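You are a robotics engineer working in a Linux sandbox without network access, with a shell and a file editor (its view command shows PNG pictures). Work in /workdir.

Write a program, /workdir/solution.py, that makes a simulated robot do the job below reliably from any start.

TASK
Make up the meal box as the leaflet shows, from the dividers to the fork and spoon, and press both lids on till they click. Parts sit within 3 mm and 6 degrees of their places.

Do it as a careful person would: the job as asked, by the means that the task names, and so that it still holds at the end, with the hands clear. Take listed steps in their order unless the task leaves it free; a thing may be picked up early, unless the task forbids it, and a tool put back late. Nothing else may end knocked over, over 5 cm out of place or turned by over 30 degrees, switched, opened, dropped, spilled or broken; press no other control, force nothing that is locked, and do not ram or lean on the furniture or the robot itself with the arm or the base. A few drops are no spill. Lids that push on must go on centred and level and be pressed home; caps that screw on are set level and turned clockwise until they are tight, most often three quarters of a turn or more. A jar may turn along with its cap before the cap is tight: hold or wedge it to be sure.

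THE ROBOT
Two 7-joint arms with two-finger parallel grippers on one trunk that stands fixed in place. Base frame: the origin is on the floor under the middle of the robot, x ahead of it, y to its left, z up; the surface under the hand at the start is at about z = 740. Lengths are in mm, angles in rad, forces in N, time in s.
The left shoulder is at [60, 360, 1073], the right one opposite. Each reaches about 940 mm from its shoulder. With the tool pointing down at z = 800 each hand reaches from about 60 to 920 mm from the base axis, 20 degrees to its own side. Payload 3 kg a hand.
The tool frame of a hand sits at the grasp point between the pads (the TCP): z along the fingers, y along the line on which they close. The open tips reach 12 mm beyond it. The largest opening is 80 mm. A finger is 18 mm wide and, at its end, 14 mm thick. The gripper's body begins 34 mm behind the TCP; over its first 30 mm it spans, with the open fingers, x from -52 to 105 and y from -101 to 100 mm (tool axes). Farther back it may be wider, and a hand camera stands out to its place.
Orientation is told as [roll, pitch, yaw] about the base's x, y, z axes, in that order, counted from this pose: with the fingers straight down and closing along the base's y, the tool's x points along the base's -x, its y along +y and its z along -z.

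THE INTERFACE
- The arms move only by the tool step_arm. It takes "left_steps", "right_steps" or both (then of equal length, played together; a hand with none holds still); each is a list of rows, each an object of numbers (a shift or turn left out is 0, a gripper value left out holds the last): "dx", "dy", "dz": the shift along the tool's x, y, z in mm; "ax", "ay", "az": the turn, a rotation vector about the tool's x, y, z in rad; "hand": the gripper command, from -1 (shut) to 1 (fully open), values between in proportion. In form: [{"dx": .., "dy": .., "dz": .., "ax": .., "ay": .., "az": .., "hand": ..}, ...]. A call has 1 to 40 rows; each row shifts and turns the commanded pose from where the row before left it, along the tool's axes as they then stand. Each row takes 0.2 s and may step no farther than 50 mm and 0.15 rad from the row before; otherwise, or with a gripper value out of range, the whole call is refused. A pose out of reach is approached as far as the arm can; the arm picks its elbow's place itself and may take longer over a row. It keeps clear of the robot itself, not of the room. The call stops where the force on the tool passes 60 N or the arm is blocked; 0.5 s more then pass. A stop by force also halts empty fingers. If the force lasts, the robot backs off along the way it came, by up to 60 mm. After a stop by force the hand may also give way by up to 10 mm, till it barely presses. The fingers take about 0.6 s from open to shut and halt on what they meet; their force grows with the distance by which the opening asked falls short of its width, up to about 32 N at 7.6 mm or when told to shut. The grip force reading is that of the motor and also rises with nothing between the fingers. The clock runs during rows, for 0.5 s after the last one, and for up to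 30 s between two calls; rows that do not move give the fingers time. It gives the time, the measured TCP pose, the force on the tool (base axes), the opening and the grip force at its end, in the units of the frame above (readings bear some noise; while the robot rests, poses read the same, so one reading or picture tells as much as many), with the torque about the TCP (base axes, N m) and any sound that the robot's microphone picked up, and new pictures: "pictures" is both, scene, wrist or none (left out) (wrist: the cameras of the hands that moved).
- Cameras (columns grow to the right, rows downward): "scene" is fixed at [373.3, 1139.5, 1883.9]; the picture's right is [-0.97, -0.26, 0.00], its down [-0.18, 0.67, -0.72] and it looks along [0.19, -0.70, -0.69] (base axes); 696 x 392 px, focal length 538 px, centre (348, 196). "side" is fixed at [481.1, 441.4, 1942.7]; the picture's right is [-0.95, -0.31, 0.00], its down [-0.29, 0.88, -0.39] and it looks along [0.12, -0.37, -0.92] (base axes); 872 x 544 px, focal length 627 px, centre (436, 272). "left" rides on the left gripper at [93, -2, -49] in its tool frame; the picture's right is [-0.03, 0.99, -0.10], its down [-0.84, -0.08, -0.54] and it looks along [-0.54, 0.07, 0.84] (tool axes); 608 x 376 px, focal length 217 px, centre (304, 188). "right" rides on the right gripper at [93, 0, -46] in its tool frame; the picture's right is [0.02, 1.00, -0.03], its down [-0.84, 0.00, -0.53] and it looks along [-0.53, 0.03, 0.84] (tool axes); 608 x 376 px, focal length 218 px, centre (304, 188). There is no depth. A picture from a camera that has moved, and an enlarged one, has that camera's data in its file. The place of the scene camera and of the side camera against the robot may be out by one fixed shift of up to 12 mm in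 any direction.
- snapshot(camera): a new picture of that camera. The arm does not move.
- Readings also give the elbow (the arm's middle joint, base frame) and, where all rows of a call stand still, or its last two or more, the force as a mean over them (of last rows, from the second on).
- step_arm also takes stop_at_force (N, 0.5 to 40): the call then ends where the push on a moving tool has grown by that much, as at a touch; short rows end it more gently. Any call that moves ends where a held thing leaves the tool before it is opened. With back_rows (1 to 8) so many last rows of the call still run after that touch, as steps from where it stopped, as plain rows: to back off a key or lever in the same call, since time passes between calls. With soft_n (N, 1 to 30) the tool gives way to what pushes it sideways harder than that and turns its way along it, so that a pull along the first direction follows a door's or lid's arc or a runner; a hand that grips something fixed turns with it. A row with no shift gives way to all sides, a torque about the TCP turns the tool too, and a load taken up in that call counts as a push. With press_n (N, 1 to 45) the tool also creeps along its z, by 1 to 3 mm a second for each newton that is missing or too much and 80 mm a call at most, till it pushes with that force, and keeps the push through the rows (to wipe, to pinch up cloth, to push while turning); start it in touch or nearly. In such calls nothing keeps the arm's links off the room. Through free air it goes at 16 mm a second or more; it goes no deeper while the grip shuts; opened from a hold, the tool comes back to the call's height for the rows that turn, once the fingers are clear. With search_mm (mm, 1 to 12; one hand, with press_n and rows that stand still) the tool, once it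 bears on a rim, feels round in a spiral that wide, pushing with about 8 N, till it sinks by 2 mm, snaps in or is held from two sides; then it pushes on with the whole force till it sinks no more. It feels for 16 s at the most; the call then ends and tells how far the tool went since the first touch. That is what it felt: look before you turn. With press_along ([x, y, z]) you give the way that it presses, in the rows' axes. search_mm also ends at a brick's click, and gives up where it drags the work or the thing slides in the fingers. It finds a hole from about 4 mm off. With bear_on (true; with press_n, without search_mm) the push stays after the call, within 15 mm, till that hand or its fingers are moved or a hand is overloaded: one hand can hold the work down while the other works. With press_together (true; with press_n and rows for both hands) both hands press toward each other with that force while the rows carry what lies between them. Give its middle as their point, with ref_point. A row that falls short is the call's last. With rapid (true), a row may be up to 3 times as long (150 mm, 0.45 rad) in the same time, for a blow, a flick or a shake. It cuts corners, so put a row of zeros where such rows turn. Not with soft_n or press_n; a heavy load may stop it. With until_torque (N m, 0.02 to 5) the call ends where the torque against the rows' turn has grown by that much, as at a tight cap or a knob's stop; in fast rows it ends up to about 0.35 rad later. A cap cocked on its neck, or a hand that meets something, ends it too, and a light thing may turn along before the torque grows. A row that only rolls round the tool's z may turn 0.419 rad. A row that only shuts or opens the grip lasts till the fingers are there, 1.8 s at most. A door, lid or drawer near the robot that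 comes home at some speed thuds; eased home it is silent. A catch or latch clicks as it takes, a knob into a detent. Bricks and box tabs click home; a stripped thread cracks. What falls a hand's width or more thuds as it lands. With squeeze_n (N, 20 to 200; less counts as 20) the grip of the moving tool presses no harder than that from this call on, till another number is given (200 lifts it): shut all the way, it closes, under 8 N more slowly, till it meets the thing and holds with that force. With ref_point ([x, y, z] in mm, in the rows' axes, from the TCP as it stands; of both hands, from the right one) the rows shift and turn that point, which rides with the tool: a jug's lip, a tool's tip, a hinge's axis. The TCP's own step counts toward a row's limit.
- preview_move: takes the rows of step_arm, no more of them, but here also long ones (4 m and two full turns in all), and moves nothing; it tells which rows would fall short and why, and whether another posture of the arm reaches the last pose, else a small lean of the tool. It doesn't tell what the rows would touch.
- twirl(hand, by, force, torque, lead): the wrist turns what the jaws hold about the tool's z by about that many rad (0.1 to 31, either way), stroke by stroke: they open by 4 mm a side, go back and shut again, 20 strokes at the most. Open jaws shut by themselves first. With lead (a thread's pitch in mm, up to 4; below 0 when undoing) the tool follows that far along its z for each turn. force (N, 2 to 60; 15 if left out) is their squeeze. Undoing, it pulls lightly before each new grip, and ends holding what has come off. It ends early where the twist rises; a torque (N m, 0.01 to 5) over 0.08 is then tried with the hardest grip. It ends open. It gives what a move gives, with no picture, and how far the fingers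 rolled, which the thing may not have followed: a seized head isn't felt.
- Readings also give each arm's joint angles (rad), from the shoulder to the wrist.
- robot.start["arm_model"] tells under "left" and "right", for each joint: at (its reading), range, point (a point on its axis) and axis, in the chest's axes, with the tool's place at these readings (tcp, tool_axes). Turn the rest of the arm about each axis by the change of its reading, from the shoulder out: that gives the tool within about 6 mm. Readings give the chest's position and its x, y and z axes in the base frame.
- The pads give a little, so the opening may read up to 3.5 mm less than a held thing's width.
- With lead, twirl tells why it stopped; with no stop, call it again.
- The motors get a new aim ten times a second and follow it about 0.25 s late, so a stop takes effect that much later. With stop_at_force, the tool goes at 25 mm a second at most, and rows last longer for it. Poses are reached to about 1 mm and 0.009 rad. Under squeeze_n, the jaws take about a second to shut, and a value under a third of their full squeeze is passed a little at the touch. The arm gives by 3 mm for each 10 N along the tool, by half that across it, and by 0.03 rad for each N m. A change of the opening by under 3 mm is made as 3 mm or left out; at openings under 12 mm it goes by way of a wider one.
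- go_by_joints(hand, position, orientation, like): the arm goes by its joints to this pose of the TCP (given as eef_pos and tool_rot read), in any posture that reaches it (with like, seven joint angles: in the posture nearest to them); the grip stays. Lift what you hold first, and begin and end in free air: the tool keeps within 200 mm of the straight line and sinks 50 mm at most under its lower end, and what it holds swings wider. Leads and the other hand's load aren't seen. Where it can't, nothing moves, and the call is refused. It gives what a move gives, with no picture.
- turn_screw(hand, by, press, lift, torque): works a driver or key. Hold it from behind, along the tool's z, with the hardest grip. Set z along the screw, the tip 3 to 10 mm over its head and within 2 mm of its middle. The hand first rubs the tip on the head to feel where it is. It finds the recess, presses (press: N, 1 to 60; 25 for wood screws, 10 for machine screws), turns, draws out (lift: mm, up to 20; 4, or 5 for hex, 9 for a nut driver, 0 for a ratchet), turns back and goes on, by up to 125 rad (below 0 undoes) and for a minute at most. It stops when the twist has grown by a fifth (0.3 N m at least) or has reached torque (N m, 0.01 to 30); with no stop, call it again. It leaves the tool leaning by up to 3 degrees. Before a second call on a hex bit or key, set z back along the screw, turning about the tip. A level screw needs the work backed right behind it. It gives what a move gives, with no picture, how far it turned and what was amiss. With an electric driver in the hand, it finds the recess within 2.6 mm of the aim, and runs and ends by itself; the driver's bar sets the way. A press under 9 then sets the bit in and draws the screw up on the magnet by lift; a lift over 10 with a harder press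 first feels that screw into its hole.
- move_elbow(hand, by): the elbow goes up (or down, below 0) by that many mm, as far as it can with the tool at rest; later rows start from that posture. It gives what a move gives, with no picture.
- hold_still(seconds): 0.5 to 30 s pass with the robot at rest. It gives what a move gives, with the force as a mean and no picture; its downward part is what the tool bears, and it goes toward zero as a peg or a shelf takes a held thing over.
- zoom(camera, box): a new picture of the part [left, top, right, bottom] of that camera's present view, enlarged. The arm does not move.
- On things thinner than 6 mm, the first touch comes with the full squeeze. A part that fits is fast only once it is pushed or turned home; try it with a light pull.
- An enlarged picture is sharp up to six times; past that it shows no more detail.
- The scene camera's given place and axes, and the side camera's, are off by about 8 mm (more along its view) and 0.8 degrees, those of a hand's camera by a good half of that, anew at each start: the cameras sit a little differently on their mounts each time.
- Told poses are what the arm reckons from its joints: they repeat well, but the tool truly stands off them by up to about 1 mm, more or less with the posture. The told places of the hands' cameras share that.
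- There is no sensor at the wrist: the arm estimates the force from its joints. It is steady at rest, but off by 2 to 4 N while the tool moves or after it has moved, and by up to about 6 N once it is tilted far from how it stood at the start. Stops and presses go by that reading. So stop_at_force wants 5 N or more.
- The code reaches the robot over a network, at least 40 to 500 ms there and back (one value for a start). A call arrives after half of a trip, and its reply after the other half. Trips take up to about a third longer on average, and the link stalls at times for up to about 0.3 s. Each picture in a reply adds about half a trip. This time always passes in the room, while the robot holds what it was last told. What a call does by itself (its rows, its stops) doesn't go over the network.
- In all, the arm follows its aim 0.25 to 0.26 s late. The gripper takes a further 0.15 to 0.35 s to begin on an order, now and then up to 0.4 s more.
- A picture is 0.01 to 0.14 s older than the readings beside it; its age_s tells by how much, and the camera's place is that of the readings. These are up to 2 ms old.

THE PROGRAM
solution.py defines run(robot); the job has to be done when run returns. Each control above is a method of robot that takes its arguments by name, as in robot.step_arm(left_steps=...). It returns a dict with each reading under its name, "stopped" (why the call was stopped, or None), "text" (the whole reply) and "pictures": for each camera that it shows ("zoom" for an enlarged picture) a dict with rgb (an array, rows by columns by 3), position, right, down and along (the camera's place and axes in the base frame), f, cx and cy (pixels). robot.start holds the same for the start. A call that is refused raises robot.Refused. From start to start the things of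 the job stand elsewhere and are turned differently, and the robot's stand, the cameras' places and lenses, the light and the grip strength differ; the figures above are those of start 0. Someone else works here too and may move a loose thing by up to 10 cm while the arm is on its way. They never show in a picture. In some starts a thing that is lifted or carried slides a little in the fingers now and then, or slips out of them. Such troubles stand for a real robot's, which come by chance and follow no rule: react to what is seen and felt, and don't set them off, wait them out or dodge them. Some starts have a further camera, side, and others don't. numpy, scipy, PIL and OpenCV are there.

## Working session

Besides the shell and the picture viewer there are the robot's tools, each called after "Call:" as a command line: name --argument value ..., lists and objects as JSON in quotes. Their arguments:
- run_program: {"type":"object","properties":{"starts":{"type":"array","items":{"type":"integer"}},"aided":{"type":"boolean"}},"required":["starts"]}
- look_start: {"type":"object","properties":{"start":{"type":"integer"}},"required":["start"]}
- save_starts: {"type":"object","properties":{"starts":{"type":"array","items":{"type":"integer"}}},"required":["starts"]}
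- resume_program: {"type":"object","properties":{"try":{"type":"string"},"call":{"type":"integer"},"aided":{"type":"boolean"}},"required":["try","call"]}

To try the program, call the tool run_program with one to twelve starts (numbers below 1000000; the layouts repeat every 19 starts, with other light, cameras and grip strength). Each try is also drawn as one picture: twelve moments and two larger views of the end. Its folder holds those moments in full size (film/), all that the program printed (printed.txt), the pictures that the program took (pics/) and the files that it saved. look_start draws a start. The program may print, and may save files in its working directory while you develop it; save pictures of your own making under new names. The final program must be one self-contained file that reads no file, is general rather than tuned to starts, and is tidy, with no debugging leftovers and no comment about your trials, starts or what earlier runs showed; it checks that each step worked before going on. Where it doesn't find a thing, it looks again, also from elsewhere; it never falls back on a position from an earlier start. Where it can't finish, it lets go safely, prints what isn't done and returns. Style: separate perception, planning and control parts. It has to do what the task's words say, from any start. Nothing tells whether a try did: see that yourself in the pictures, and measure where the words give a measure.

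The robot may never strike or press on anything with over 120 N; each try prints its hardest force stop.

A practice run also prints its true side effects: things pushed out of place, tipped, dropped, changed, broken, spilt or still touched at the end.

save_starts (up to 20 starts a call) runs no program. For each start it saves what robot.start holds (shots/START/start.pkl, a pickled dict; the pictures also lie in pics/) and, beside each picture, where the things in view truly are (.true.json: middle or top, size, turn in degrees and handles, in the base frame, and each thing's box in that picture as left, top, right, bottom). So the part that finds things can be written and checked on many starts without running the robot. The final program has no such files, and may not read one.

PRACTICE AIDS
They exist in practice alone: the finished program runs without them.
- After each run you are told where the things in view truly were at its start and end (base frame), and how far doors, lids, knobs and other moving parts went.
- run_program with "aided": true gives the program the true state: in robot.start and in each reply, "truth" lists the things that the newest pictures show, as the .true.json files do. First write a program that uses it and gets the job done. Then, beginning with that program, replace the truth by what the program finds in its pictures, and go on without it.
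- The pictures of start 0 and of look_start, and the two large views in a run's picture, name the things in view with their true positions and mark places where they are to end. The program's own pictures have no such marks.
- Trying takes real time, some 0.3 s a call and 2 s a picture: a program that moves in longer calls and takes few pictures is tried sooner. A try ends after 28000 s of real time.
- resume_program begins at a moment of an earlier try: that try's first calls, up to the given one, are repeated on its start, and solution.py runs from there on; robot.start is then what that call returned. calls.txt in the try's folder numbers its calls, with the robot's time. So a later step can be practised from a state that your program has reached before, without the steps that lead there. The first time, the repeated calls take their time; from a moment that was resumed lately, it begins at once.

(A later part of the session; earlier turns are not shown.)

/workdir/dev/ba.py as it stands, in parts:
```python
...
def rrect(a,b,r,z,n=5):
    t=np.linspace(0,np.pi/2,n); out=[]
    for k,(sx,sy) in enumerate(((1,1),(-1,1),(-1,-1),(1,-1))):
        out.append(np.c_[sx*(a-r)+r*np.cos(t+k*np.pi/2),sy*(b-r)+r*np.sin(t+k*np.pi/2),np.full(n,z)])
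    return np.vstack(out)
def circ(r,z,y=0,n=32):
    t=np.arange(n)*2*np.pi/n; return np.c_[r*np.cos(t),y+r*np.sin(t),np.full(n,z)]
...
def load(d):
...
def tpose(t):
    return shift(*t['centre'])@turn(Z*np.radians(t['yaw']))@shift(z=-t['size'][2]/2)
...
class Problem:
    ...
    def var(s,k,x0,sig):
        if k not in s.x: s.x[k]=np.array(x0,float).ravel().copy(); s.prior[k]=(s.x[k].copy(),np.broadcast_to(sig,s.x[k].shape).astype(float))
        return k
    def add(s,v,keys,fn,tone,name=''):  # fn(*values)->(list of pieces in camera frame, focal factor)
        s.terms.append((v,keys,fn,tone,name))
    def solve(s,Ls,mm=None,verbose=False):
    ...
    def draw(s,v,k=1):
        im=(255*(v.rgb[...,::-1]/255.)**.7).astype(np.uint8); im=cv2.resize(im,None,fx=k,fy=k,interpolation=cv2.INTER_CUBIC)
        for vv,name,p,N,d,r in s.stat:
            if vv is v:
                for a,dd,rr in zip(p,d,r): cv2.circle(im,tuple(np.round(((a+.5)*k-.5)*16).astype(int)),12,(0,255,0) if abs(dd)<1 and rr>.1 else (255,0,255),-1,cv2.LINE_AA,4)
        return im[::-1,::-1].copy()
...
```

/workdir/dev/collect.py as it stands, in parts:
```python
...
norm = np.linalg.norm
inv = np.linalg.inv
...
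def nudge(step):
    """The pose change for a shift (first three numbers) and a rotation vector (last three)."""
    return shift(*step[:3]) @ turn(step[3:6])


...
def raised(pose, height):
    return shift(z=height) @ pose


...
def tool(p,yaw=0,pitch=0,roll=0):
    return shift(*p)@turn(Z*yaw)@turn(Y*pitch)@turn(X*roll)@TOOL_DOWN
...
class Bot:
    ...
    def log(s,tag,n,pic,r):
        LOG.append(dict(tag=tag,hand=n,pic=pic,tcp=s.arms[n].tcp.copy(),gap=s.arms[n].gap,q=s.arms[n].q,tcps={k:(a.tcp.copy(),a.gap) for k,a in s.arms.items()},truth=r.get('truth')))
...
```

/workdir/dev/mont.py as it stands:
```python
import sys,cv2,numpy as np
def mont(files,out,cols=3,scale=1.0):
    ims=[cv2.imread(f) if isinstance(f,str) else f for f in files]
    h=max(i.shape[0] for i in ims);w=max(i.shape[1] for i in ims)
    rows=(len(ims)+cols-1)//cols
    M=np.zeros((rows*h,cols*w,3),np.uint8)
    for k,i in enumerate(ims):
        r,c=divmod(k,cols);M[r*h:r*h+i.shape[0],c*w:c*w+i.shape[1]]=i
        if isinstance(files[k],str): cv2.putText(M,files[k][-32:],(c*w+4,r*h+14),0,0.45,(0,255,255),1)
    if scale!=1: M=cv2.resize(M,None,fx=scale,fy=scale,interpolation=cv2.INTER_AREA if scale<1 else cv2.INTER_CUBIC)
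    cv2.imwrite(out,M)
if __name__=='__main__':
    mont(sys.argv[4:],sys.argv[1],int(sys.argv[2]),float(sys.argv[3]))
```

Call:
run_program --starts '[4,5,6,7,8,9,10,11,12,14,16,17]' --aided true

```text
start 4: the program ran to its end; ended at 84 s after 66 calls; force stops 0; side effects: none; picture: runs/006_start4/film.png
truly, at the start (base frame, mm): meal box middle [790.0, 76.0, 755.0], turned -121.0 degrees; long divider middle [863.0, 360.0, 752.0], turned 98.0 degrees; short divider middle [763.0, 389.0, 761.0], turned 113.0 degrees; short divider middle [725.0, 370.0, 761.0], turned 119.0 degrees; rice tub middle [561.0, 265.0, 769.0], turned -85.0 degrees; stew tub middle [565.0, 367.0, 769.0], turned 87.0 degrees; sauce pot middle [679.0, 483.0, 765.0], turned -92.0 degrees; takeaway fork middle [693.0, -247.0, 765.0], turned 95.0 degrees; takeaway spoon middle [638.0, -366.0, 757.0], turned 101.0 degrees; sauce pot lid middle [576.0, 445.0, 755.0], turned -43.0 degrees; meal box lid middle [871.0, -329.0, 774.0], turned -157.0 degrees; divider board middle [668.0, 388.0, 749.0], turned -71.0 degrees; meal lid board middle [763.0, -250.0, 750.0], turned -86.0 degrees
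truly, at the end (base frame, mm): meal box middle [790.0, 76.0, 755.0], turned -121.0 degrees; long divider middle [863.0, 360.0, 752.0], turned 98.0 degrees; short divider middle [763.0, 389.0, 761.0], turned 113.0 degrees; short divider middle [725.0, 370.0, 761.0], turned 119.0 degrees; rice tub middle [561.0, 265.0, 769.0], turned -85.0 degrees; stew tub middle [565.0, 367.0, 769.0], turned 87.0 degrees; sauce pot middle [679.0, 483.0, 765.0], turned -92.0 degrees; takeaway fork middle [693.0, -247.0, 765.0], turned 95.0 degrees; takeaway spoon middle [638.0, -366.0, 757.0], turned 101.0 degrees; sauce pot lid middle [576.0, 445.0, 755.0], turned -43.0 degrees; meal box lid middle [871.0, -329.0, 774.0], turned -157.0 degrees; divider board middle [668.0, 388.0, 749.0], turned -71.0 degrees

start 5: the program ran to its end; ended at 105 s after 66 calls; force stops 0; side effects: none; picture: runs/006_start5/film.png
truly, at the start (base frame, mm): meal box middle [807.0, -132.0, 752.0], turned 144.0 degrees; long divider middle [915.0, 180.0, 758.0], turned 52.0 degrees; short divider middle [814.0, 94.0, 758.0], turned 83.0 degrees; short divider middle [752.0, 116.0, 758.0], turned 94.0 degrees; rice tub middle [618.0, 182.0, 768.0], turned 139.0 degrees; stew tub middle [630.0, 64.0, 768.0], turned -171.0 degrees; sauce pot middle [616.0, 277.0, 763.0], turned -87.0 degrees; takeaway fork middle [646.0, -435.0, 759.0], turned 84.0 degrees; takeaway spoon middle [563.0, -322.0, 744.0], turned 56.0 degrees; sauce pot lid middle [777.0, 323.0, 743.0], turned -179.0 degrees; meal box lid middle [793.0, -394.0, 774.0], turned -13.0 degrees; divider board middle [749.0, 155.0, 745.0], turned -98.0 degrees; meal lid board middle [715.0, -442.0, 745.0],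 turned -96.0 degrees
truly, at the end (base frame, mm): meal box middle [807.0, -132.0, 752.0], turned 144.0 degrees; long divider middle [915.0, 180.0, 758.0], turned 52.0 degrees; short divider middle [814.0, 94.0, 758.0], turned 83.0 degrees; short divider middle [752.0, 116.0, 758.0], turned 94.0 degrees; rice tub middle [618.0, 182.0, 768.0], turned 139.0 degrees; stew tub middle [630.0, 64.0, 768.0], turned -171.0 degrees; sauce pot middle [616.0, 277.0, 763.0], turned -87.0 degrees; takeaway fork middle [646.0, -435.0, 759.0], turned 84.0 degrees; takeaway spoon middle [563.0, -322.0, 744.0], turned 56.0 degrees; sauce pot lid middle [777.0, 323.0, 743.0], turned -179.0 degrees; meal box lid middle [793.0, -394.0, 774.0], turned -13.0 degrees; meal lid board middle [715.0, -442.0, 745.0], turned -96.0 degrees

start 6: the program ran to its end; ended at 81 s after 66 calls; force stops 0; side effects: none; picture: runs/006_start6/film.png
truly, at the start (base frame, mm): meal box middle [831.0, 148.0, 752.0], turned 114.0 degrees; long divider middle [814.0, 536.0, 759.0], turned 49.0 degrees; short divider middle [771.0, 384.0, 759.0], turned 84.0 degrees; short divider middle [695.0, 391.0, 759.0], turned 88.0 degrees; rice tub middle [560.0, 340.0, 769.0], turned 12.0 degrees; stew tub middle [602.0, 443.0, 769.0], turned 98.0 degrees; sauce pot middle [621.0, 593.0, 759.0], turned -61.0 degrees; takeaway fork middle [689.0, -171.0, 760.0], turned -85.0 degrees; takeaway spoon middle [603.0, -171.0, 756.0], turned 89.0 degrees; sauce pot lid middle [579.0, 541.0, 752.0], turned 54.0 degrees; meal box lid middle [868.0, -225.0, 773.0], turned -119.0 degrees; divider board middle [687.0, 441.0, 745.0], turned -96.0 degrees; meal lid board middle [755.0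, -157.0, 745.0], turned -82.0 degrees
truly, at the end (base frame, mm): meal box middle [831.0, 148.0, 752.0], turned 114.0 degrees; long divider middle [814.0, 536.0, 759.0], turned 49.0 degrees; short divider middle [771.0, 384.0, 759.0], turned 84.0 degrees; short divider middle [695.0, 391.0, 759.0], turned 88.0 degrees; rice tub middle [560.0, 340.0, 769.0], turned 12.0 degrees; stew tub middle [602.0, 443.0, 769.0], turned 98.0 degrees; sauce pot middle [621.0, 593.0, 759.0], turned -61.0 degrees; takeaway fork middle [689.0, -171.0, 760.0], turned -85.0 degrees; takeaway spoon middle [603.0, -171.0, 756.0], turned 89.0 degrees; sauce pot lid middle [579.0, 541.0, 752.0], turned 54.0 degrees; meal box lid middle [868.0, -225.0, 773.0], turned -119.0 degrees; divider board middle [687.0, 441.0, 745.0], turned -96.0 degrees

start 7: the program ran to its end; ended at 83 s after 66 calls; force stops 0; side effects: none; picture: runs/006_start7/film.png
truly, at the start (base frame, mm): meal box middle [782.0, -23.0, 755.0], turned 98.0 degrees; long divider middle [864.0, 280.0, 760.0], turned 6.0 degrees; short divider middle [793.0, 209.0, 761.0], turned 107.0 degrees; short divider middle [733.0, 183.0, 761.0], turned 104.0 degrees; rice tub middle [649.0, 117.0, 770.0], turned -78.0 degrees; stew tub middle [615.0, 199.0, 770.0], turned -70.0 degrees; sauce pot middle [778.0, 361.0, 766.0], turned 10.0 degrees; takeaway fork middle [653.0, -300.0, 765.0], turned 88.0 degrees; takeaway spoon middle [615.0, -394.0, 758.0], turned -81.0 degrees; sauce pot lid middle [554.0, 265.0, 755.0], turned -28.0 degrees; meal box lid middle [842.0, -297.0, 777.0], turned 91.0 degrees; divider board middle [705.0, 226.0, 749.0], turned -73.0 degrees; meal lid board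 middle [728.0, -299.0, 750.0], turned -83.0 degrees
truly, at the end (base frame, mm): meal box middle [782.0, -23.0, 755.0], turned 98.0 degrees; long divider middle [864.0, 280.0, 760.0], turned 6.0 degrees; short divider middle [793.0, 209.0, 761.0], turned 107.0 degrees; short divider middle [733.0, 183.0, 761.0], turned 104.0 degrees; rice tub middle [649.0, 117.0, 770.0], turned -78.0 degrees; stew tub middle [615.0, 199.0, 770.0], turned -70.0 degrees; sauce pot middle [778.0, 361.0, 766.0], turned 10.0 degrees; takeaway fork middle [653.0, -300.0, 765.0], turned 88.0 degrees; takeaway spoon middle [615.0, -394.0, 758.0], turned -81.0 degrees; sauce pot lid middle [554.0, 265.0, 755.0], turned -28.0 degrees; meal box lid middle [842.0, -297.0, 777.0], turned 91.0 degrees; meal lid board middle [728.0, -299.0, 750.0], turned -83.0 degrees

start 8: the program ran to its end; ended at 108 s after 66 calls; force stops 0; side effects: none; picture: runs/006_start8/film.png
truly, at the start (base frame, mm): meal box middle [799.0, -57.0, 752.0], turned -95.0 degrees; long divider middle [859.0, 241.0, 759.0], turned 94.0 degrees; short divider middle [793.0, 176.0, 759.0], turned 95.0 degrees; short divider middle [735.0, 195.0, 759.0], turned 86.0 degrees; rice tub middle [580.0, 117.0, 769.0], turned 177.0 degrees; stew tub middle [674.0, 179.0, 769.0], turned 1.0 degrees; sauce pot middle [566.0, 267.0, 764.0], turned 5.0 degrees; takeaway fork middle [662.0, -349.0, 758.0], turned 103.0 degrees; takeaway spoon middle [601.0, -301.0, 757.0], turned 98.0 degrees; sauce pot lid middle [668.0, 388.0, 742.0], turned -131.0 degrees; meal box lid middle [861.0, -293.0, 774.0], turned 3.0 degrees; divider board middle [714.0, 231.0, 745.0], turned -86.0 degrees;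 meal lid board middle [735.0, -341.0, 744.0], turned -89.0 degrees
truly, at the end (base frame, mm): meal box middle [799.0, -57.0, 752.0], turned -95.0 degrees; long divider middle [859.0, 241.0, 759.0], turned 94.0 degrees; short divider middle [793.0, 176.0, 759.0], turned 95.0 degrees; short divider middle [735.0, 195.0, 759.0], turned 86.0 degrees; rice tub middle [580.0, 117.0, 769.0], turned 177.0 degrees; stew tub middle [674.0, 179.0, 769.0], turned 1.0 degrees; sauce pot middle [566.0, 267.0, 764.0], turned 5.0 degrees; takeaway fork middle [662.0, -349.0, 758.0], turned 103.0 degrees; takeaway spoon middle [601.0, -301.0, 757.0], turned 98.0 degrees; sauce pot lid middle [668.0, 388.0, 742.0], turned -131.0 degrees; meal box lid middle [861.0, -293.0, 774.0], turned 3.0 degrees; meal lid board middle [735.0, -341.0, 744.0], turned -89.0 degrees

start 9: the program ran to its end; ended at 85 s after 66 calls; force stops 0; side effects: none; picture: runs/006_start9/film.png
truly, at the start (base frame, mm): meal box middle [769.0, -125.0, 763.0], turned 131.0 degrees; long divider middle [898.0, 174.0, 769.0], turned 82.0 degrees; short divider middle [853.0, 112.0, 769.0], turned 85.0 degrees; short divider middle [791.0, 142.0, 769.0], turned 82.0 degrees; rice tub middle [719.0, 184.0, 779.0], turned -147.0 degrees; stew tub middle [594.0, 78.0, 777.0], turned 44.0 degrees; sauce pot middle [809.0, 339.0, 765.0], turned 44.0 degrees; takeaway fork middle [581.0, -406.0, 771.0], turned -89.0 degrees; takeaway spoon middle [511.0, -401.0, 767.0], turned 70.0 degrees; sauce pot lid middle [725.0, 359.0, 754.0], turned -30.0 degrees; meal box lid middle [725.0, -471.0, 786.0], turned -19.0 degrees; meal lid board middle [651.0, -415.0, 756.0], turned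 -91.0 degrees
truly, at the end (base frame, mm): meal box middle [769.0, -125.0, 763.0], turned 131.0 degrees; long divider middle [898.0, 174.0, 769.0], turned 82.0 degrees; short divider middle [853.0, 112.0, 769.0], turned 85.0 degrees; short divider middle [791.0, 142.0, 769.0], turned 82.0 degrees; rice tub middle [719.0, 184.0, 779.0], turned -147.0 degrees; stew tub middle [594.0, 78.0, 777.0], turned 44.0 degrees; sauce pot middle [809.0, 339.0, 765.0], turned 44.0 degrees; takeaway fork middle [581.0, -406.0, 771.0], turned -89.0 degrees; takeaway spoon middle [511.0, -401.0, 767.0], turned 70.0 degrees; sauce pot lid middle [725.0, 359.0, 754.0], turned -30.0 degrees; meal box lid middle [725.0, -471.0, 786.0], turned -19.0 degrees; meal lid board middle [651.0, -415.0, 756.0], turned -91.0 degrees

start 10: the program ran to its end; ended at 117 s after 66 calls; force stops 0; side effects: none; picture: runs/006_start10/film.png
truly, at the start (base frame, mm): meal box middle [782.0, 130.0, 761.0], turned 32.0 degrees; long divider middle [762.0, 485.0, 768.0], turned -154.0 degrees; short divider middle [737.0, 391.0, 768.0], turned 105.0 degrees; short divider middle [704.0, 372.0, 768.0], turned 110.0 degrees; rice tub middle [520.0, 292.0, 778.0], turned -140.0 degrees; stew tub middle [568.0, 381.0, 778.0], turned 90.0 degrees; sauce pot middle [652.0, 507.0, 773.0], turned 64.0 degrees; takeaway fork middle [748.0, -162.0, 766.0], turned -97.0 degrees; takeaway spoon middle [642.0, -155.0, 759.0], turned -113.0 degrees; sauce pot lid middle [550.0, 502.0, 762.0], turned -106.0 degrees; meal box lid middle [916.0, -147.0, 784.0], turned 175.0 degrees; divider board middle [639.0, 411.0, 754.0], turned -74.0 degrees; meal lid board middle [800.0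, -157.0, 754.0], turned -82.0 degrees
truly, at the end (base frame, mm): meal box middle [782.0, 130.0, 761.0], turned 32.0 degrees; long divider middle [762.0, 485.0, 768.0], turned -154.0 degrees; short divider middle [737.0, 391.0, 768.0], turned 105.0 degrees; short divider middle [704.0, 372.0, 768.0], turned 110.0 degrees; rice tub middle [520.0, 292.0, 778.0], turned -140.0 degrees; stew tub middle [568.0, 381.0, 778.0], turned 90.0 degrees; sauce pot middle [619.0, 457.0, 773.0], turned 63.0 degrees; takeaway fork middle [748.0, -162.0, 766.0], turned -97.0 degrees; takeaway spoon middle [642.0, -155.0, 759.0], turned -113.0 degrees; sauce pot lid middle [550.0, 502.0, 762.0], turned -106.0 degrees; meal box lid middle [916.0, -147.0, 784.0], turned 175.0 degrees; divider board middle [639.0, 411.0, 754.0], turned -74.0 degrees

start 11: the program ran to its end; ended at 99 s after 66 calls; force stops 0; side effects: none; picture: runs/006_start11/film.png
truly, at the start (base frame, mm): meal box middle [818.0, -140.0, 746.0], turned 3.0 degrees; long divider middle [883.0, 135.0, 752.0], turned -52.0 degrees; short divider middle [828.0, 67.0, 752.0], turned 70.0 degrees; short divider middle [773.0, 99.0, 752.0], turned 73.0 degrees; rice tub middle [702.0, 159.0, 761.0], turned 76.0 degrees; stew tub middle [601.0, 18.0, 753.0], turned -51.0 degrees; sauce pot middle [771.0, 241.0, 756.0], turned -30.0 degrees; takeaway fork middle [634.0, -488.0, 756.0], turned 88.0 degrees; takeaway spoon middle [547.0, -551.0, 749.0], turned 54.0 degrees; sauce pot lid middle [617.0, 247.0, 745.0], turned -34.0 degrees; meal box lid middle [794.0, -463.0, 769.0], turned -47.0 degrees; divider board middle [754.0, 151.0, 740.0], turned -107.0 degrees; meal lid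 board middle [704.0, -488.0, 741.0], turned -92.0 degrees
truly, at the end (base frame, mm): meal box middle [818.0, -140.0, 746.0], turned 3.0 degrees; long divider middle [883.0, 135.0, 752.0], turned -52.0 degrees; short divider middle [828.0, 67.0, 752.0], turned 70.0 degrees; short divider middle [773.0, 99.0, 752.0], turned 73.0 degrees; rice tub middle [702.0, 159.0, 761.0], turned 76.0 degrees; stew tub middle [601.0, 18.0, 753.0], turned -51.0 degrees; sauce pot middle [771.0, 241.0, 756.0], turned -30.0 degrees; takeaway fork middle [634.0, -488.0, 756.0], turned 88.0 degrees; takeaway spoon middle [547.0, -551.0, 749.0], turned 54.0 degrees; sauce pot lid middle [617.0, 247.0, 745.0], turned -34.0 degrees; meal box lid middle [794.0, -463.0, 769.0], turned -47.0 degrees; meal lid board middle [704.0, -488.0, 741.0], turned -92.0 degrees

start 12: the program ran to its end; ended at 95 s after 66 calls; force stops 0; side effects: none; picture: runs/006_start12/film.png
truly, at the start (base frame, mm): meal box middle [820.0, 125.0, 760.0], turned -33.0 degrees; long divider middle [800.0, 425.0, 766.0], turned 108.0 degrees; short divider middle [767.0, 368.0, 766.0], turned 108.0 degrees; short divider middle [697.0, 339.0, 766.0], turned 109.0 degrees; rice tub middle [585.0, 338.0, 775.0], turned -114.0 degrees; stew tub middle [569.0, 237.0, 775.0], turned -129.0 degrees; sauce pot middle [698.0, 492.0, 770.0], turned -91.0 degrees; takeaway fork middle [771.0, -264.0, 766.0], turned -97.0 degrees; takeaway spoon middle [718.0, -232.0, 765.0], turned 103.0 degrees; sauce pot lid middle [612.0, 499.0, 757.0], turned -75.0 degrees; meal box lid middle [929.0, -329.0, 781.0], turned 156.0 degrees
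truly, at the end (base frame, mm): meal box middle [820.0, 125.0, 760.0], turned -33.0 degrees; long divider middle [800.0, 425.0, 766.0], turned 108.0 degrees; short divider middle [767.0, 368.0, 766.0], turned 108.0 degrees; short divider middle [697.0, 339.0, 766.0], turned 109.0 degrees; rice tub middle [622.0, 385.0, 775.0], turned -121.0 degrees; stew tub middle [569.0, 237.0, 775.0], turned -129.0 degrees; sauce pot middle [698.0, 492.0, 770.0], turned -91.0 degrees; takeaway fork middle [771.0, -264.0, 766.0], turned -97.0 degrees; takeaway spoon middle [718.0, -232.0, 765.0], turned 103.0 degrees; sauce pot lid middle [612.0, 499.0, 757.0], turned -75.0 degrees; meal box lid middle [929.0, -329.0, 781.0], turned 156.0 degrees; divider board middle [674.0, 383.0, 753.0], turned -72.0 degrees

start 14: the program ran to its end; ended at 95 s after 66 calls; force stops 0; side effects: none; picture: runs/006_start14/film.png
truly, at the start (base frame, mm): meal box middle [780.0, -85.0, 745.0], turned -3.0 degrees; long divider middle [887.0, 297.0, 752.0], turned 93.0 degrees; short divider middle [842.0, 251.0, 752.0], turned 93.0 degrees; short divider middle [775.0, 261.0, 752.0], turned 81.0 degrees; rice tub middle [615.0, 377.0, 761.0], turned -136.0 degrees; stew tub middle [657.0, 147.0, 757.0], turned 82.0 degrees; sauce pot middle [810.0, 372.0, 756.0], turned -103.0 degrees; takeaway fork middle [723.0, -374.0, 753.0], turned -82.0 degrees; takeaway spoon middle [640.0, -442.0, 742.0], turned -71.0 degrees; sauce pot lid middle [689.0, 365.0, 746.0], turned 52.0 degrees; meal box lid middle [926.0, -394.0, 767.0], turned -180.0 degrees; divider board middle [758.0, 290.0, 739.0], turned -87.0 degrees; meal lid board middle [802.0, -375.0, 739.0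], turned -85.0 degrees
truly, at the end (base frame, mm): meal box middle [780.0, -85.0, 745.0], turned -3.0 degrees; long divider middle [887.0, 297.0, 752.0], turned 93.0 degrees; short divider middle [842.0, 251.0, 752.0], turned 93.0 degrees; short divider middle [775.0, 261.0, 752.0], turned 81.0 degrees; rice tub middle [615.0, 377.0, 761.0], turned -136.0 degrees; stew tub middle [657.0, 147.0, 757.0], turned 82.0 degrees; sauce pot middle [810.0, 372.0, 756.0], turned -103.0 degrees; takeaway fork middle [723.0, -374.0, 753.0], turned -82.0 degrees; takeaway spoon middle [640.0, -442.0, 742.0], turned -71.0 degrees; sauce pot lid middle [689.0, 365.0, 746.0], turned 52.0 degrees; meal box lid middle [926.0, -394.0, 767.0], turned -180.0 degrees; meal lid board middle [802.0, -375.0, 739.0], turned -85.0 degrees

start 16: the program ran to its end; ended at 104 s after 66 calls; force stops 0; side effects: none; picture: runs/006_start16/film.png
truly, at the start (base frame, mm): meal box middle [800.0, 33.0, 750.0], turned 12.0 degrees; long divider middle [790.0, 357.0, 757.0], turned 17.0 degrees; short divider middle [807.0, 278.0, 757.0], turned 99.0 degrees; short divider middle [736.0, 259.0, 757.0], turned 103.0 degrees; rice tub middle [620.0, 193.0, 767.0], turned 15.0 degrees; stew tub middle [601.0, 303.0, 767.0], turned 91.0 degrees; sauce pot middle [601.0, 370.0, 762.0], turned 76.0 degrees; takeaway fork middle [678.0, -229.0, 760.0], turned -103.0 degrees; takeaway spoon middle [571.0, -200.0, 742.0], turned -100.0 degrees; sauce pot lid middle [520.0, 444.0, 741.0], turned -30.0 degrees; meal box lid middle [840.0, -320.0, 774.0], turned -52.0 degrees; divider board middle [710.0, 311.0, 743.0], turned -81.0 degrees; meal lid board middle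 [750.0, -245.0, 744.0], turned -103.0 degrees
truly, at the end (base frame, mm): meal box middle [800.0, 33.0, 750.0], turned 12.0 degrees; long divider middle [790.0, 357.0, 757.0], turned 17.0 degrees; short divider middle [807.0, 278.0, 757.0], turned 99.0 degrees; short divider middle [736.0, 259.0, 757.0], turned 103.0 degrees; rice tub middle [620.0, 193.0, 767.0], turned 15.0 degrees; stew tub middle [601.0, 303.0, 767.0], turned 91.0 degrees; sauce pot middle [601.0, 370.0, 762.0], turned 76.0 degrees; takeaway fork middle [678.0, -229.0, 760.0], turned -103.0 degrees; takeaway spoon middle [571.0, -200.0, 742.0], turned -100.0 degrees; sauce pot lid middle [520.0, 444.0, 741.0], turned -30.0 degrees; meal box lid middle [840.0, -320.0, 774.0], turned -52.0 degrees; divider board middle [710.0, 311.0, 743.0], turned -81.0 degrees

start 17: the program ran to its end; ended at 98 s after 66 calls; force stops 0; side effects: none; picture: runs/006_start17/film.png
truly, at the start (base frame, mm): meal box middle [754.0, -52.0, 757.0], turned -83.0 degrees; long divider middle [839.0, 458.0, 761.0], turned 98.0 degrees; short divider middle [819.0, 265.0, 763.0], turned 76.0 degrees; short divider middle [776.0, 294.0, 763.0], turned 70.0 degrees; rice tub middle [697.0, 308.0, 772.0], turned 97.0 degrees; stew tub middle [596.0, 200.0, 768.0], turned -12.0 degrees; sauce pot middle [754.0, 420.0, 767.0], turned -51.0 degrees; takeaway fork middle [650.0, -307.0, 763.0], turned -81.0 degrees; takeaway spoon middle [853.0, -186.0, 747.0], turned 153.0 degrees; sauce pot lid middle [612.0, 421.0, 754.0], turned 127.0 degrees; meal box lid middle [797.0, -404.0, 779.0], turned -86.0 degrees; meal lid board middle [734.0, -318.0, 752.0], turned -95.0 degrees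; divider board middle [764.0, 324.0, 751.0], turned -96.0 degrees
truly, at the end (base frame, mm): meal box middle [754.0, -52.0, 757.0], turned -83.0 degrees; long divider middle [839.0, 458.0, 761.0], turned 98.0 degrees; short divider middle [819.0, 265.0, 763.0], turned 76.0 degrees; short divider middle [776.0, 294.0, 763.0], turned 70.0 degrees; rice tub middle [697.0, 308.0, 772.0], turned 97.0 degrees; stew tub middle [576.0, 123.0, 763.0], turned -12.0 degrees; sauce pot middle [754.0, 420.0, 767.0], turned -51.0 degrees; takeaway fork middle [650.0, -307.0, 763.0], turned -81.0 degrees; takeaway spoon middle [853.0, -186.0, 747.0], turned 153.0 degrees; sauce pot lid middle [612.0, 421.0, 754.0], turned 127.0 degrees; meal box lid middle [797.0, -404.0, 779.0], turned -86.0 degrees; meal lid board middle [734.0, -318.0, 752.0], turned -95.0 degrees; divider board middle [764.0, 324.0, 751.0], turned -96.0 degrees
```

```bash
cd /workdir/dev; cat ../runs/006*/printed.txt | cut -c1-200; sed -i "s/\[8.75,-5.5,12,5,8.3,0\]/[9,-5.3,12,5.5,9,0]/; s/\[3,3,4,.006,.006,.006\]/[3,3,8,.006,.006,.006]/; s/\[0,0\],\[.01,.01\]/[0,0],[.0002,.0002]/; s/\[90,4.5,30,1,2,0,36,24.5,21.5,7\],\[1,2,1,/[90,5.7,30,1,2.8,0,36,24.7,21.3,9],[1,2,.05,/" ba1.py; time python3 ba1.py ../runs/005_start* ../runs/006_start* > ba1.txt; head -2 ba1.txt; tail -1 ba1.txt; python3 - <<'E'
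import pickle,numpy as np
np.set_printoptions(precision=2,suppress=True,linewidth=170)
x=pickle.load(open('ba1.pkl','rb'))
M=np.array([v for k,v in x.items() if len(k)==2 and k[1] in('left','right')])*[1,1,1,1e3,1e3,1e3];print('mount mean',M.mean(0),'std',M.std(0),'max',abs(M).max(0))
B=np.array([v for k,v in x.items() if len(k)==2 and k[1]=='box'])*[1,1,1,1e3,1e3,1e3];print('box mean',B.mean(0),'std',B.std(0),'max',abs(B).max(0))
E
```

```text
box [89.986  5.787 29.989  1.479  2.518  0.766 35.994 24.68  21.254  9.331] [0.021 0.131 0.05  0.224 0.252 0.053 0.028 0.023 0.024 0.129]
pad [ 8.756 -4.469 12.965  4.274  9.437  0.019] [0.031 0.262 0.265 0.107 0.012 0.009]
view err [0.11  0.116 0.098 0.296 0.288 0.144]
mount mean [ 0.56  0.62  1.65 -0.91 -0.78  1.07] std [2.27 2.1  6.   3.85 4.16 4.81] max [ 5.7   5.88 14.54  9.23  8.94 14.47]
box mean [ 0.21  0.09 -0.52 -0.11 -0.03  0.38] std [0.46 0.38 0.51 0.22 0.22 4.76] max [1.19 0.83 1.16 0.44 0.43 8.  ]
real	2m9.916s
user	2m10.287s
sys	0m0.527s
```

```bash
cd /workdir/dev
cat > leaf.py <<'E'
from ba import *
L=pickle.load(open('../runs/004_start0/log.pkl','rb'))
im=L[1]['pic']['rgb'][::-1,::-1].copy()
g=cv2.GaussianBlur(im.mean(2),(0,0),.6)
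m=(g<0.72*np.median(g[:,:60])).astype(np.uint8)
cs,_=cv2.findContours(m,cv2.RETR_EXTERNAL,cv2.CHAIN_APPROX_NONE); c=max(cs,key=cv2.contourArea)[:,0].astype(float)
x0,y0=c.min(0);x1,y1=c.max(0);print(x0,y0,x1,y1)
def line(p):
    vx,vy,a,b=cv2.fitLine(p.astype(np.float32),cv2.DIST_HUBER,0,.01,.01).ravel(); return np.cross([a,b,1],[a+vx,b+vy,1])
mx=(c[:,0]>x0+40)&(c[:,0]<x1-40);my=(c[:,1]>y0+40)&(c[:,1]<y1-40)
t,b,l,r=line(c[mx&(c[:,1]<y0+30)]),line(c[mx&(c[:,1]>y1-30)]),line(c[my&(c[:,0]<x0+30)]),line(c[my&(c[:,0]>x1-30)])
P=[np.cross(*a) for a in((t,l),(t,r),(b,r),(b,l))];P=np.float32([p[:2]/p[2] for p in P])
k=6;A,B=101.5+.3,93.5+.3
Q=np.float32([[-A,-B],[A,-B],[A,B],[-A,B]])*k+[630,580]
W=cv2.warpPerspective(im,cv2.getPerspectiveTransform(P,Q.astype(np.float32)),(1260,1160),flags=cv2.INTER_CUBIC)
f=W.astype(float); gr=(f[...,1]-f[...,0]>14)&(f[...,1]-f[...,2]>20)
n,lab,st,ce=cv2.connectedComponentsWithStats(cv2.morphologyEx(gr.astype(np.uint8),cv2.MORPH_CLOSE,np.ones((5,5))))
for i in range(1,n):
    if st[i,4]>3000:
        x,y,w,h=st[i,:4];print('x',(x-630)/k,(x+w-1-630)/k,'y',-(y-580)/k,-(y+h-1-580)/k,'cent',(ce[i]-[630,580])/k)
        print([(xx,round(np.ptp(np.nonzero(lab[:,630+xx*k]==i)[0])/k/2,1)) for xx in range(-78,80,6) if (lab[:,630+xx*k]==i).any()])
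o=(f[...,0]-f[...,2]>70)&(f[...,0]>150);n,lab,st,ce=cv2.connectedComponentsWithStats(o.astype(np.uint8));i=1+st[1:,4].argmax();print('potlid',(ce[i]-[630,580])/k,st[i,2:4]/k)
W=W[...,::-1].copy()
for a in range(-100,101,10):
    cv2.line(W,(630+a*k,0),(630+a*k,1160),(255,255,0) if a%50==0 else (200,160,0),1); cv2.line(W,(0,580+a*k),(1260,580+a*k),(255,255,0) if a%50==0 else (200,160,0),1)
cv2.imwrite('../view/a.png',W)
E
python3 leaf.py
```

```text
160.0 61.0 531.0 375.0
x -81.0 78.5 y -32.5 -59.333333333333336 cent [ 6.56536481 45.28700915]
[(-78, np.float64(4.7)), (-72, np.float64(6.2)), (-66, np.float64(6.3)), (-60, np.float64(6.2)), (-54, np.float64(6.0)), (-48, np.float64(5.8)), (-42, np.float64(5.5)), (-36, np.float64(5.2)), (-30, np.float64(4.8)), (-24, np.float64(4.2)), (-18, np.float64(3.2)), (-12, np.float64(2.5)), (-6, np.float64(2.4)), (0, np.float64(2.2)), (6, np.float64(2.2)), (12, np.float64(2.2)), (18, np.float64(3.5)), (24, np.float64(4.5)), (30, np.float64(8.6)), (36, np.float64(11.2)), (42, np.float64(12.8)), (48, np.float64(13.2)), (54, np.float64(13.1)), (60, np.float64(12.6)), (66, np.float64(12.1)), (72, np.float64(11.1)), (78, np.float64(3.8))]
x -77.5 83.0 y -63.833333333333336 -94.16666666666667 cent [19.52712392 80.70132917]
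[(-72, np.float64(5.9)), (-66, np.float64(6.4)), (-60, np.float64(6.2)), (-54, np.float64(6.2)), (-48, np.float64(5.9)), (-42, np.float64(5.7)), (-36, np.float64(5.4)), (-30, np.float64(5.2)), (-24, np.float64(4.7)), (-18, np.float64(3.6)), (-12, np.float64(2.7)), (-6, np.float64(2.4)), (0, np.float64(2.2)), (6, np.float64(2.1)), (12, np.float64(1.9)), (18, np.float64(2.9)), (24, np.float64(3.8)), (30, np.float64(7.2)), (36, np.float64(12.6)), (42, np.float64(14.1)), (48, np.float64(14.8)), (54, np.float64(15.0)), (60, np.float64(14.6)), (66, np.float64(13.7)), (72, np.float64(12.2)), (78, np.float64(9.6))]
potlid [  0.469757   -31.79736367] [46.33333333 49.5       ]
```

View /workdir/view/a.png

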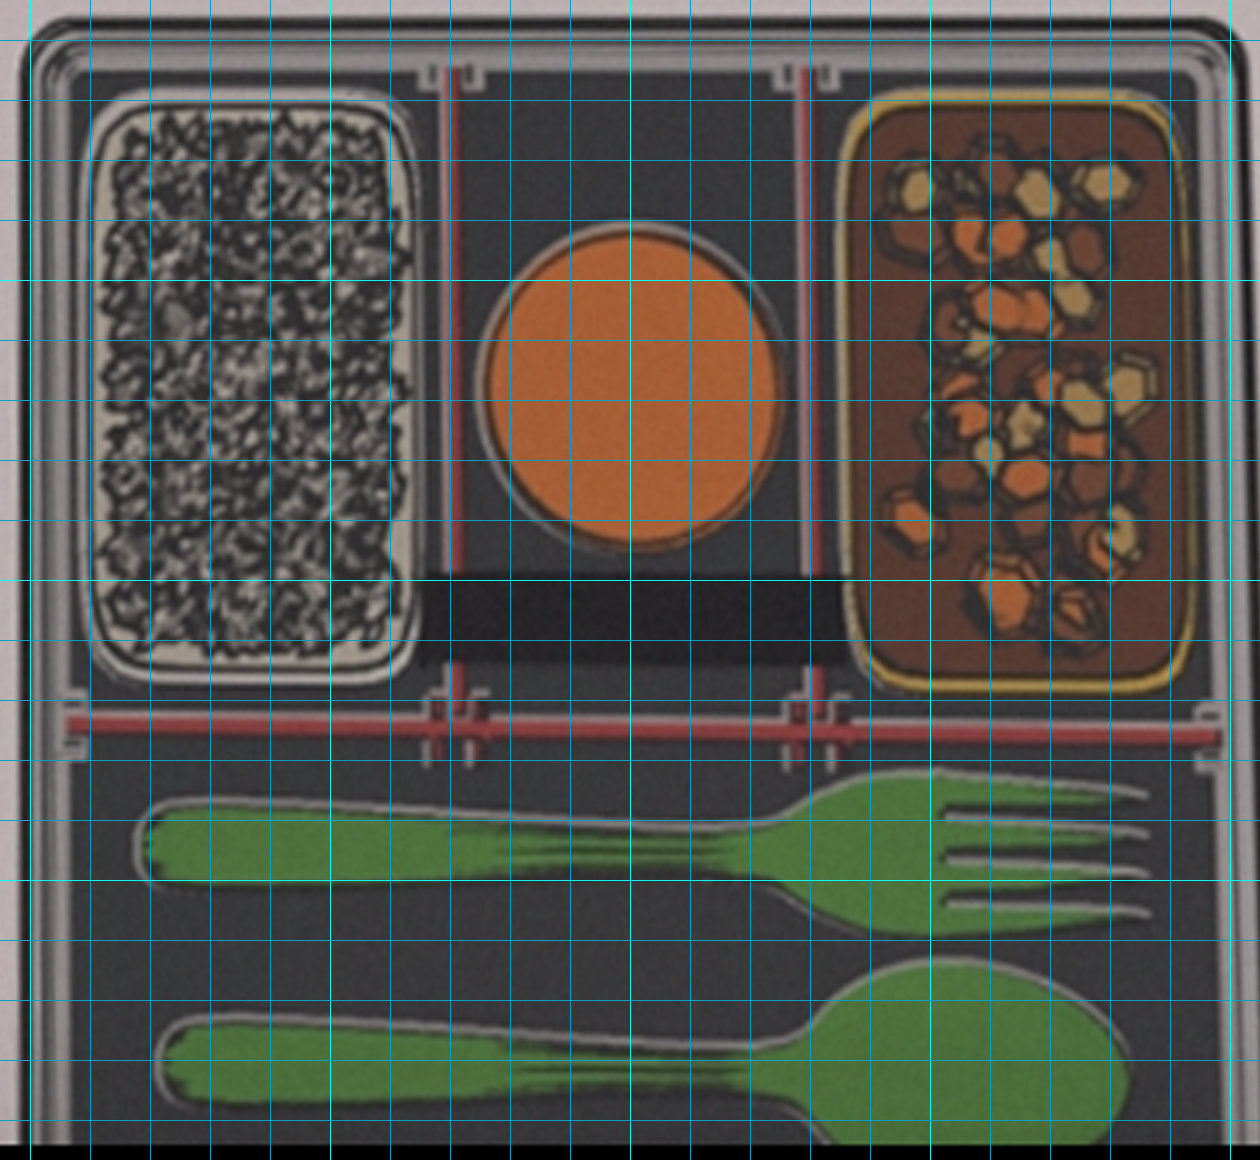

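```bash
cd /workdir/dev; sed -i "s/im=L\[1\]/im=L[0]/; s/^m=(g<0.72\*np.median(g\[:,:60\])).astype(np.uint8)/m=(g<0.72*np.median(g[:,:60])).astype(np.uint8);m[:85]=0;m[354:]=0/; /print(\[(xx/d; s/^cv2.imwrite('..\/view\/a.png',W)/cv2.imwrite('..\/view\/a.png',cv2.resize(W,None,fx=.8,fy=.8,interpolation=cv2.INTER_AREA))/" leaf.py; python3 leaf.py
```

```text
196.0 92.0 474.0 350.0
x -81.16666666666667 76.83333333333333 y -23.166666666666668 -47.666666666666664 cent [ 4.08731821 35.3526304 ]
x -77.83333333333333 78.5 y -51.666666666666664 -84.83333333333333 cent [18.91885219 68.31975686]
potlid [  0.39313886 -35.74202296] [46.33333333 46.33333333]
```

View /workdir/view/a.png

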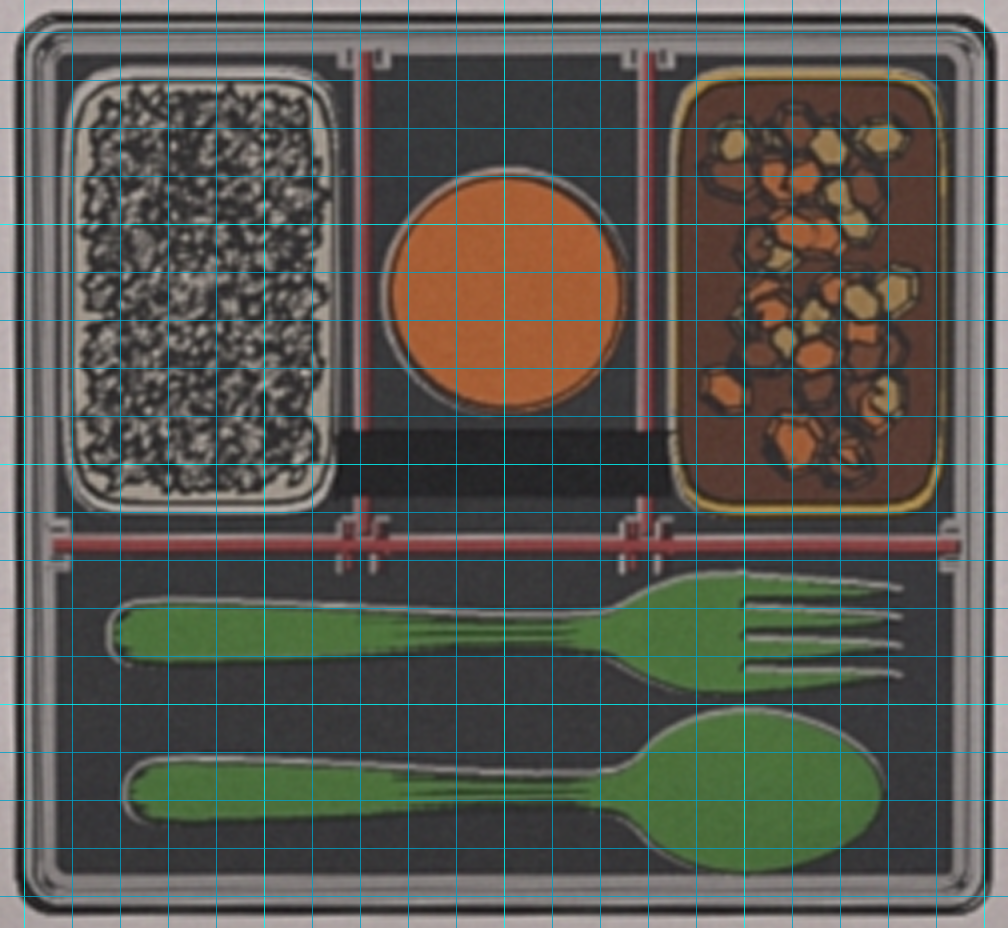

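```bash
cd /workdir/dev
cat > ba2.py <<'E'
from ba import *
np.set_printoptions(precision=2,suppress=True,linewidth=170)
cal=pickle.load(open('ba1.pkl','rb'))
def prism(xz,t): return np.vstack([np.c_[np.array(xz)[:,0],np.full(len(xz),y),np.array(xz)[:,1]] for y in(-t,t)])
def plate(a,t,h,c,cz): return prism([(a,h),(-a,h),(-a,cz),(-a+c,0),(a-c,0),(a,cz)],t)
def long_(q): return [[plate(*q[:5])]+[prism([(x+e*q[6],0),(x+e*q[7],0),(x+e*q[7],q[8]),(x+e*(q[7]-1),q[8]),(x+e*q[6],q[8]-4)],q[9]) for x in(-q[5],q[5]) for e in(1,-1)]]
def short(q): return [[plate(*q)]]
def sup(a,b,e,z,n=40):
    t=np.arange(n)*2*np.pi/n; return np.c_[a*np.sign(np.cos(t))*abs(np.cos(t))**(2/e),b*np.sign(np.sin(t))*abs(np.sin(t))**(2/e),np.full(n,z)]
def rr2(a,b,r,ba,bb,z):
    P=rrect(a-ba,b-bb,r,z); return np.vstack([P,[[a,b*.3,z],[a,-b*.3,z],[-a,b*.3,z],[-a,-b*.3,z],[0,b,z],[0,-b,z]]])
def stew(q): return [[np.vstack([rr2(q[0],q[1],q[2],q[6],q[7],q[3]),rr2(q[4],q[5],q[2],q[6],q[7],0)])]]
def rice(q): return [[rr2(q[0],q[1],q[2],q[4],q[5],q[3])]]
def pot(q): return [[circ(q[0],q[1])],[circ(q[2],q[1])]]
def potlid(q): return [[np.vstack([circ(q[0],0),circ(q[0],q[1]-q[2]),circ(q[0]-q[3],q[1])])]]
def lid(q): return [[np.vstack([rrect(q[0],q[1],q[4],q[2]+q[4],3),rrect(q[0],q[1],q[4],q[3]-q[4],3),rrect(q[0]-.6*q[4],q[1]-.6*q[4],q[4]*.4,q[2],3),rrect(q[0]-.6*q[4],q[1]-.6*q[4],q[4]*.4,q[3],3)])]]
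def sect(x,w,zc,up,dn,y=0): return np.array([(x,y+w,zc),(x,y-w,zc),(x,y+.6*w,zc+up),(x,y-.6*w,zc+up),(x,y+.6*w,zc-dn*.75),(x,y-.6*w,zc-dn*.75),(x,y,zc-dn)])
def chain(S): return [np.vstack(p) for p in zip(S,S[1:])]
FX=[-82,-78,-68,-45,-20,2,18,25,35,43,50];SX=[-78.3,-74,-64,-42,-18,4,20,26,32,41,51,62,71,76,78.3]
def fork(q):
    n=len(FX);Q=q[:4*n].reshape(n,4);t=q[4*n:]
    P=chain([sect(x,*r) for x,r in zip(FX,Q)])
    for k in(-1,-1/3,1/3,1): P+=chain([sect(49,t[0],Q[-1,1],.9,.9,k*t[1]),sect(66,t[2],t[3],.8,.8,k*t[4]),sect(82,.3,t[5],.4,.4,k*t[6])])
    return [P]
def spoon(q): return [chain([sect(x,*r) for x,r in zip(SX,q.reshape(-1,4))])]
M={'long divider':(long_,[94.5,1.5,25,2,2,29.5,2,5,24,5.5],['red']),'short divider':(short,[50.5,1.5,25,2,2],['red']),
'stew tub':(stew,[28.5,46.5,10,44,26,44,.8,.4],['yellow']),'rice tub':(rice,[28.5,46.5,10,44,.8,.4],['light']),'sauce pot':(pot,[22,34,20.8],['light','dark']),
'sauce pot lid':(potlid,[25.5,12.3,1.5,1.5],['orange']),'meal box lid':(lid,[35,7,42,58,1.5],['dark']),
'takeaway fork':(fork,np.r_[np.c_[[2,5.8,6.8,6.2,4.8,3.6,3.5,5.5,11,12.5,12.5],[2,2,3,5.5,8.5,10,8.5,6,3,1.5,1.2],[.8,1.5,1.8,1.8,1.8,1.8,1.6,1.3,1,1,1],[.8,1.5,1.8,1.8,1.8,1.8,1.6,1.3,1,1,1]].ravel(),2.2,10.2,1.6,3,9.7,8,9],['green']),
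'takeaway spoon':(spoon,np.c_[[2,5.8,6.8,6.2,4.8,3.6,3.5,6,12,15.8,17,15.3,11,6,1.5],[2,2,3,5.5,8.5,10,9.5,8,8,8,8,8,8,8,8],[.8,1.5,1.8,1.8,1.8,1.8,1.6,1,.3,.3,.3,.3,.3,.3,.3],[.8,1.5,1.8,1.8,1.8,1.8,1.6,2,4,7,8,7,4,2,1]].ravel(),['green'])}
dirs=sorted(glob.glob('../runs/005_*')+glob.glob('../runs/006_*'))
D={d:load(d) for d in dirs}; ims=[]; res={}
for name in sys.argv[1:]:
    fn,q0,tones=M[name]; pr=Problem(); pr.var('q',q0,1.0); shown=[]; cut='take' in name
    for d in dirs:
        vs,mount,th=D[d]; t=th[name]
        if t['tilt']>(4 if cut else 0) or (d[-2:],name) in(('10','sauce pot'),('12','rice tub'),('17','stew tub')): continue
        if cut and len(shown)>=16: continue
        T0=raised(tpose(t),-.5); s=cal[(d,'s')][0]; pr.var(d,np.zeros(6),[.7,.7,.4,.002,.002,.01] if not cut else [1,1,.4,.05,.002,.01] if t['tilt']==0 else [1,1,2,.1,.1,.02])
        for i,v in enumerate(vs):
            if v.tag==name or (v.tag=='survey' and not cut and norm(v.tool[:2,3]-T0[:2,3])<170):
                W=inv(v.tool@mount[v.hand]@nudge(cal[(d,v.hand)]))@T0; pr.var((d,i),np.zeros(3),.25)
                if v.tag==name: shown.append(v)
                for g,tone in enumerate(tones): pr.add(v,['q',d,(d,i)],lambda q,b,e,W=W,g=g,s=s:(lambda A:[P*s@A[:3,:3].T+A[:3,3]+e for P in fn(q)[g]])(W@nudge(b)),tone)
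    p=pr.prior['q']; pr.prior['q']=(p[0],p[1]*.02); pr.solve([5,3,2] if cut else [2,1.5]); pr.prior['q']=p; pr.solve([1.5,1,1,.6,.6,.4])
    res[name]=pr.x['q']
    print(name,pr.x['q'] if not cut else (pr.x['q'][:len(pr.x['q'])//4*4].reshape(-1,4).T,pr.x['q'][-7:]),'pose',np.mean([pr.x[d][:3] for d in dirs if d in pr.x],0),np.std([pr.x[d][:3] for d in dirs if d in pr.x],0))
    ims+=[pr.draw(shown[k]) for k in ((1,6,11) if cut else (3,))]
mont(ims,'../view/%s.png'%('b' if cut else 'a'),3)
E
export OMP_NUM_THREADS=1; (time python3 ba2.py 'long divider' 'short divider' 'stew tub' 'rice tub' 'sauce pot' 'sauce pot lid' 'meal box lid') & (time python3 ba2.py 'takeaway fork' 'takeaway spoon'); wait
```

```text
takeaway fork (array([[ 2.6 ,  6.4 ,  7.01,  6.16,  4.59,  3.61,  3.76,  6.7 , 11.62, 12.6 , 12.67,  2.2 ],
       [ 2.04,  2.07,  2.24,  4.59,  7.99, 10.07,  8.41,  5.59,  3.32,  2.01,  1.28, 10.21],
       [ 0.55,  1.94,  1.8 ,  1.8 ,  1.8 ,  1.87,  1.63,  1.3 ,  1.  ,  1.  ,  0.91,  2.01],
       [ 0.8 ,  1.5 ,  1.8 ,  1.8 ,  1.8 ,  1.8 ,  1.6 ,  1.3 ,  1.  ,  1.  ,  0.94,  3.13]]), array([ 2.2 , 10.21,  2.01,  3.13,  9.39,  9.07,  8.93])) pose [-0.19 -0.13 -0.06] [0.38 0.35 0.31]
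takeaway spoon (array([[ 2.58,  6.52,  7.04,  6.16,  4.69,  3.74,  3.85,  5.98, 12.14, 16.15, 17.43, 15.43, 11.45,  7.14,  2.17],
       [ 2.23,  2.14,  2.61,  4.95,  8.3 , 10.14,  9.4 ,  7.74,  8.12,  8.1 ,  8.31,  8.43,  8.55,  8.87,  8.71],
       [ 1.01,  1.53,  1.8 ,  1.8 ,  1.81,  1.85,  1.6 ,  1.  ,  0.3 ,  0.3 ,  0.3 ,  0.3 ,  0.3 ,  0.43,  0.77],
       [ 0.8 ,  1.5 ,  1.8 ,  1.8 ,  1.8 ,  1.8 ,  1.61,  2.01,  4.05,  7.01,  8.  ,  7.  ,  4.  ,  2.  ,  1.  ]]), array([8.87, 0.43, 2.  , 2.17, 8.71, 0.77, 1.  ])) pose [0.16 0.18 0.33] [0.38 0.55 0.79]
long divider [94.43  1.38 24.67  2.21  2.43 29.5   2.03  4.99 23.68  5.46] pose [-0.11 -0.09  0.02] [0.35 0.36 0.26]
short divider [50.42  1.41 24.72  2.07  2.72] pose [-0.11 -0.01 -0.06] [0.4  0.34 0.31]
stew tub [28.8  46.63 10.89 43.7  26.34 42.93  0.52  0.15] pose [-0.06 -0.01  0.04] [0.32 0.25 0.29]
rice tub [28.88 46.72 11.31 43.74  0.37  0.13] pose [-0.06 -0.01 -0.  ] [0.42 0.29 0.35]
sauce pot [22.15 33.83 21.02] pose [ 0.15  0.16 -0.  ] [0.24 0.4  0.38]
sauce pot lid [25.59 12.34  1.46  1.5 ] pose [ 0.09  0.08 -0.09] [0.49 0.32 0.42]
meal box lid [34.45  6.75 37.84 57.49  1.37] pose [-0.08  0.11 -0.07] [0.25 0.42 0.14]
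real	0m4.741s
user	0m4.264s
sys	0m0.396s

real	0m8.371s
user	0m7.862s
sys	0m0.420s
```

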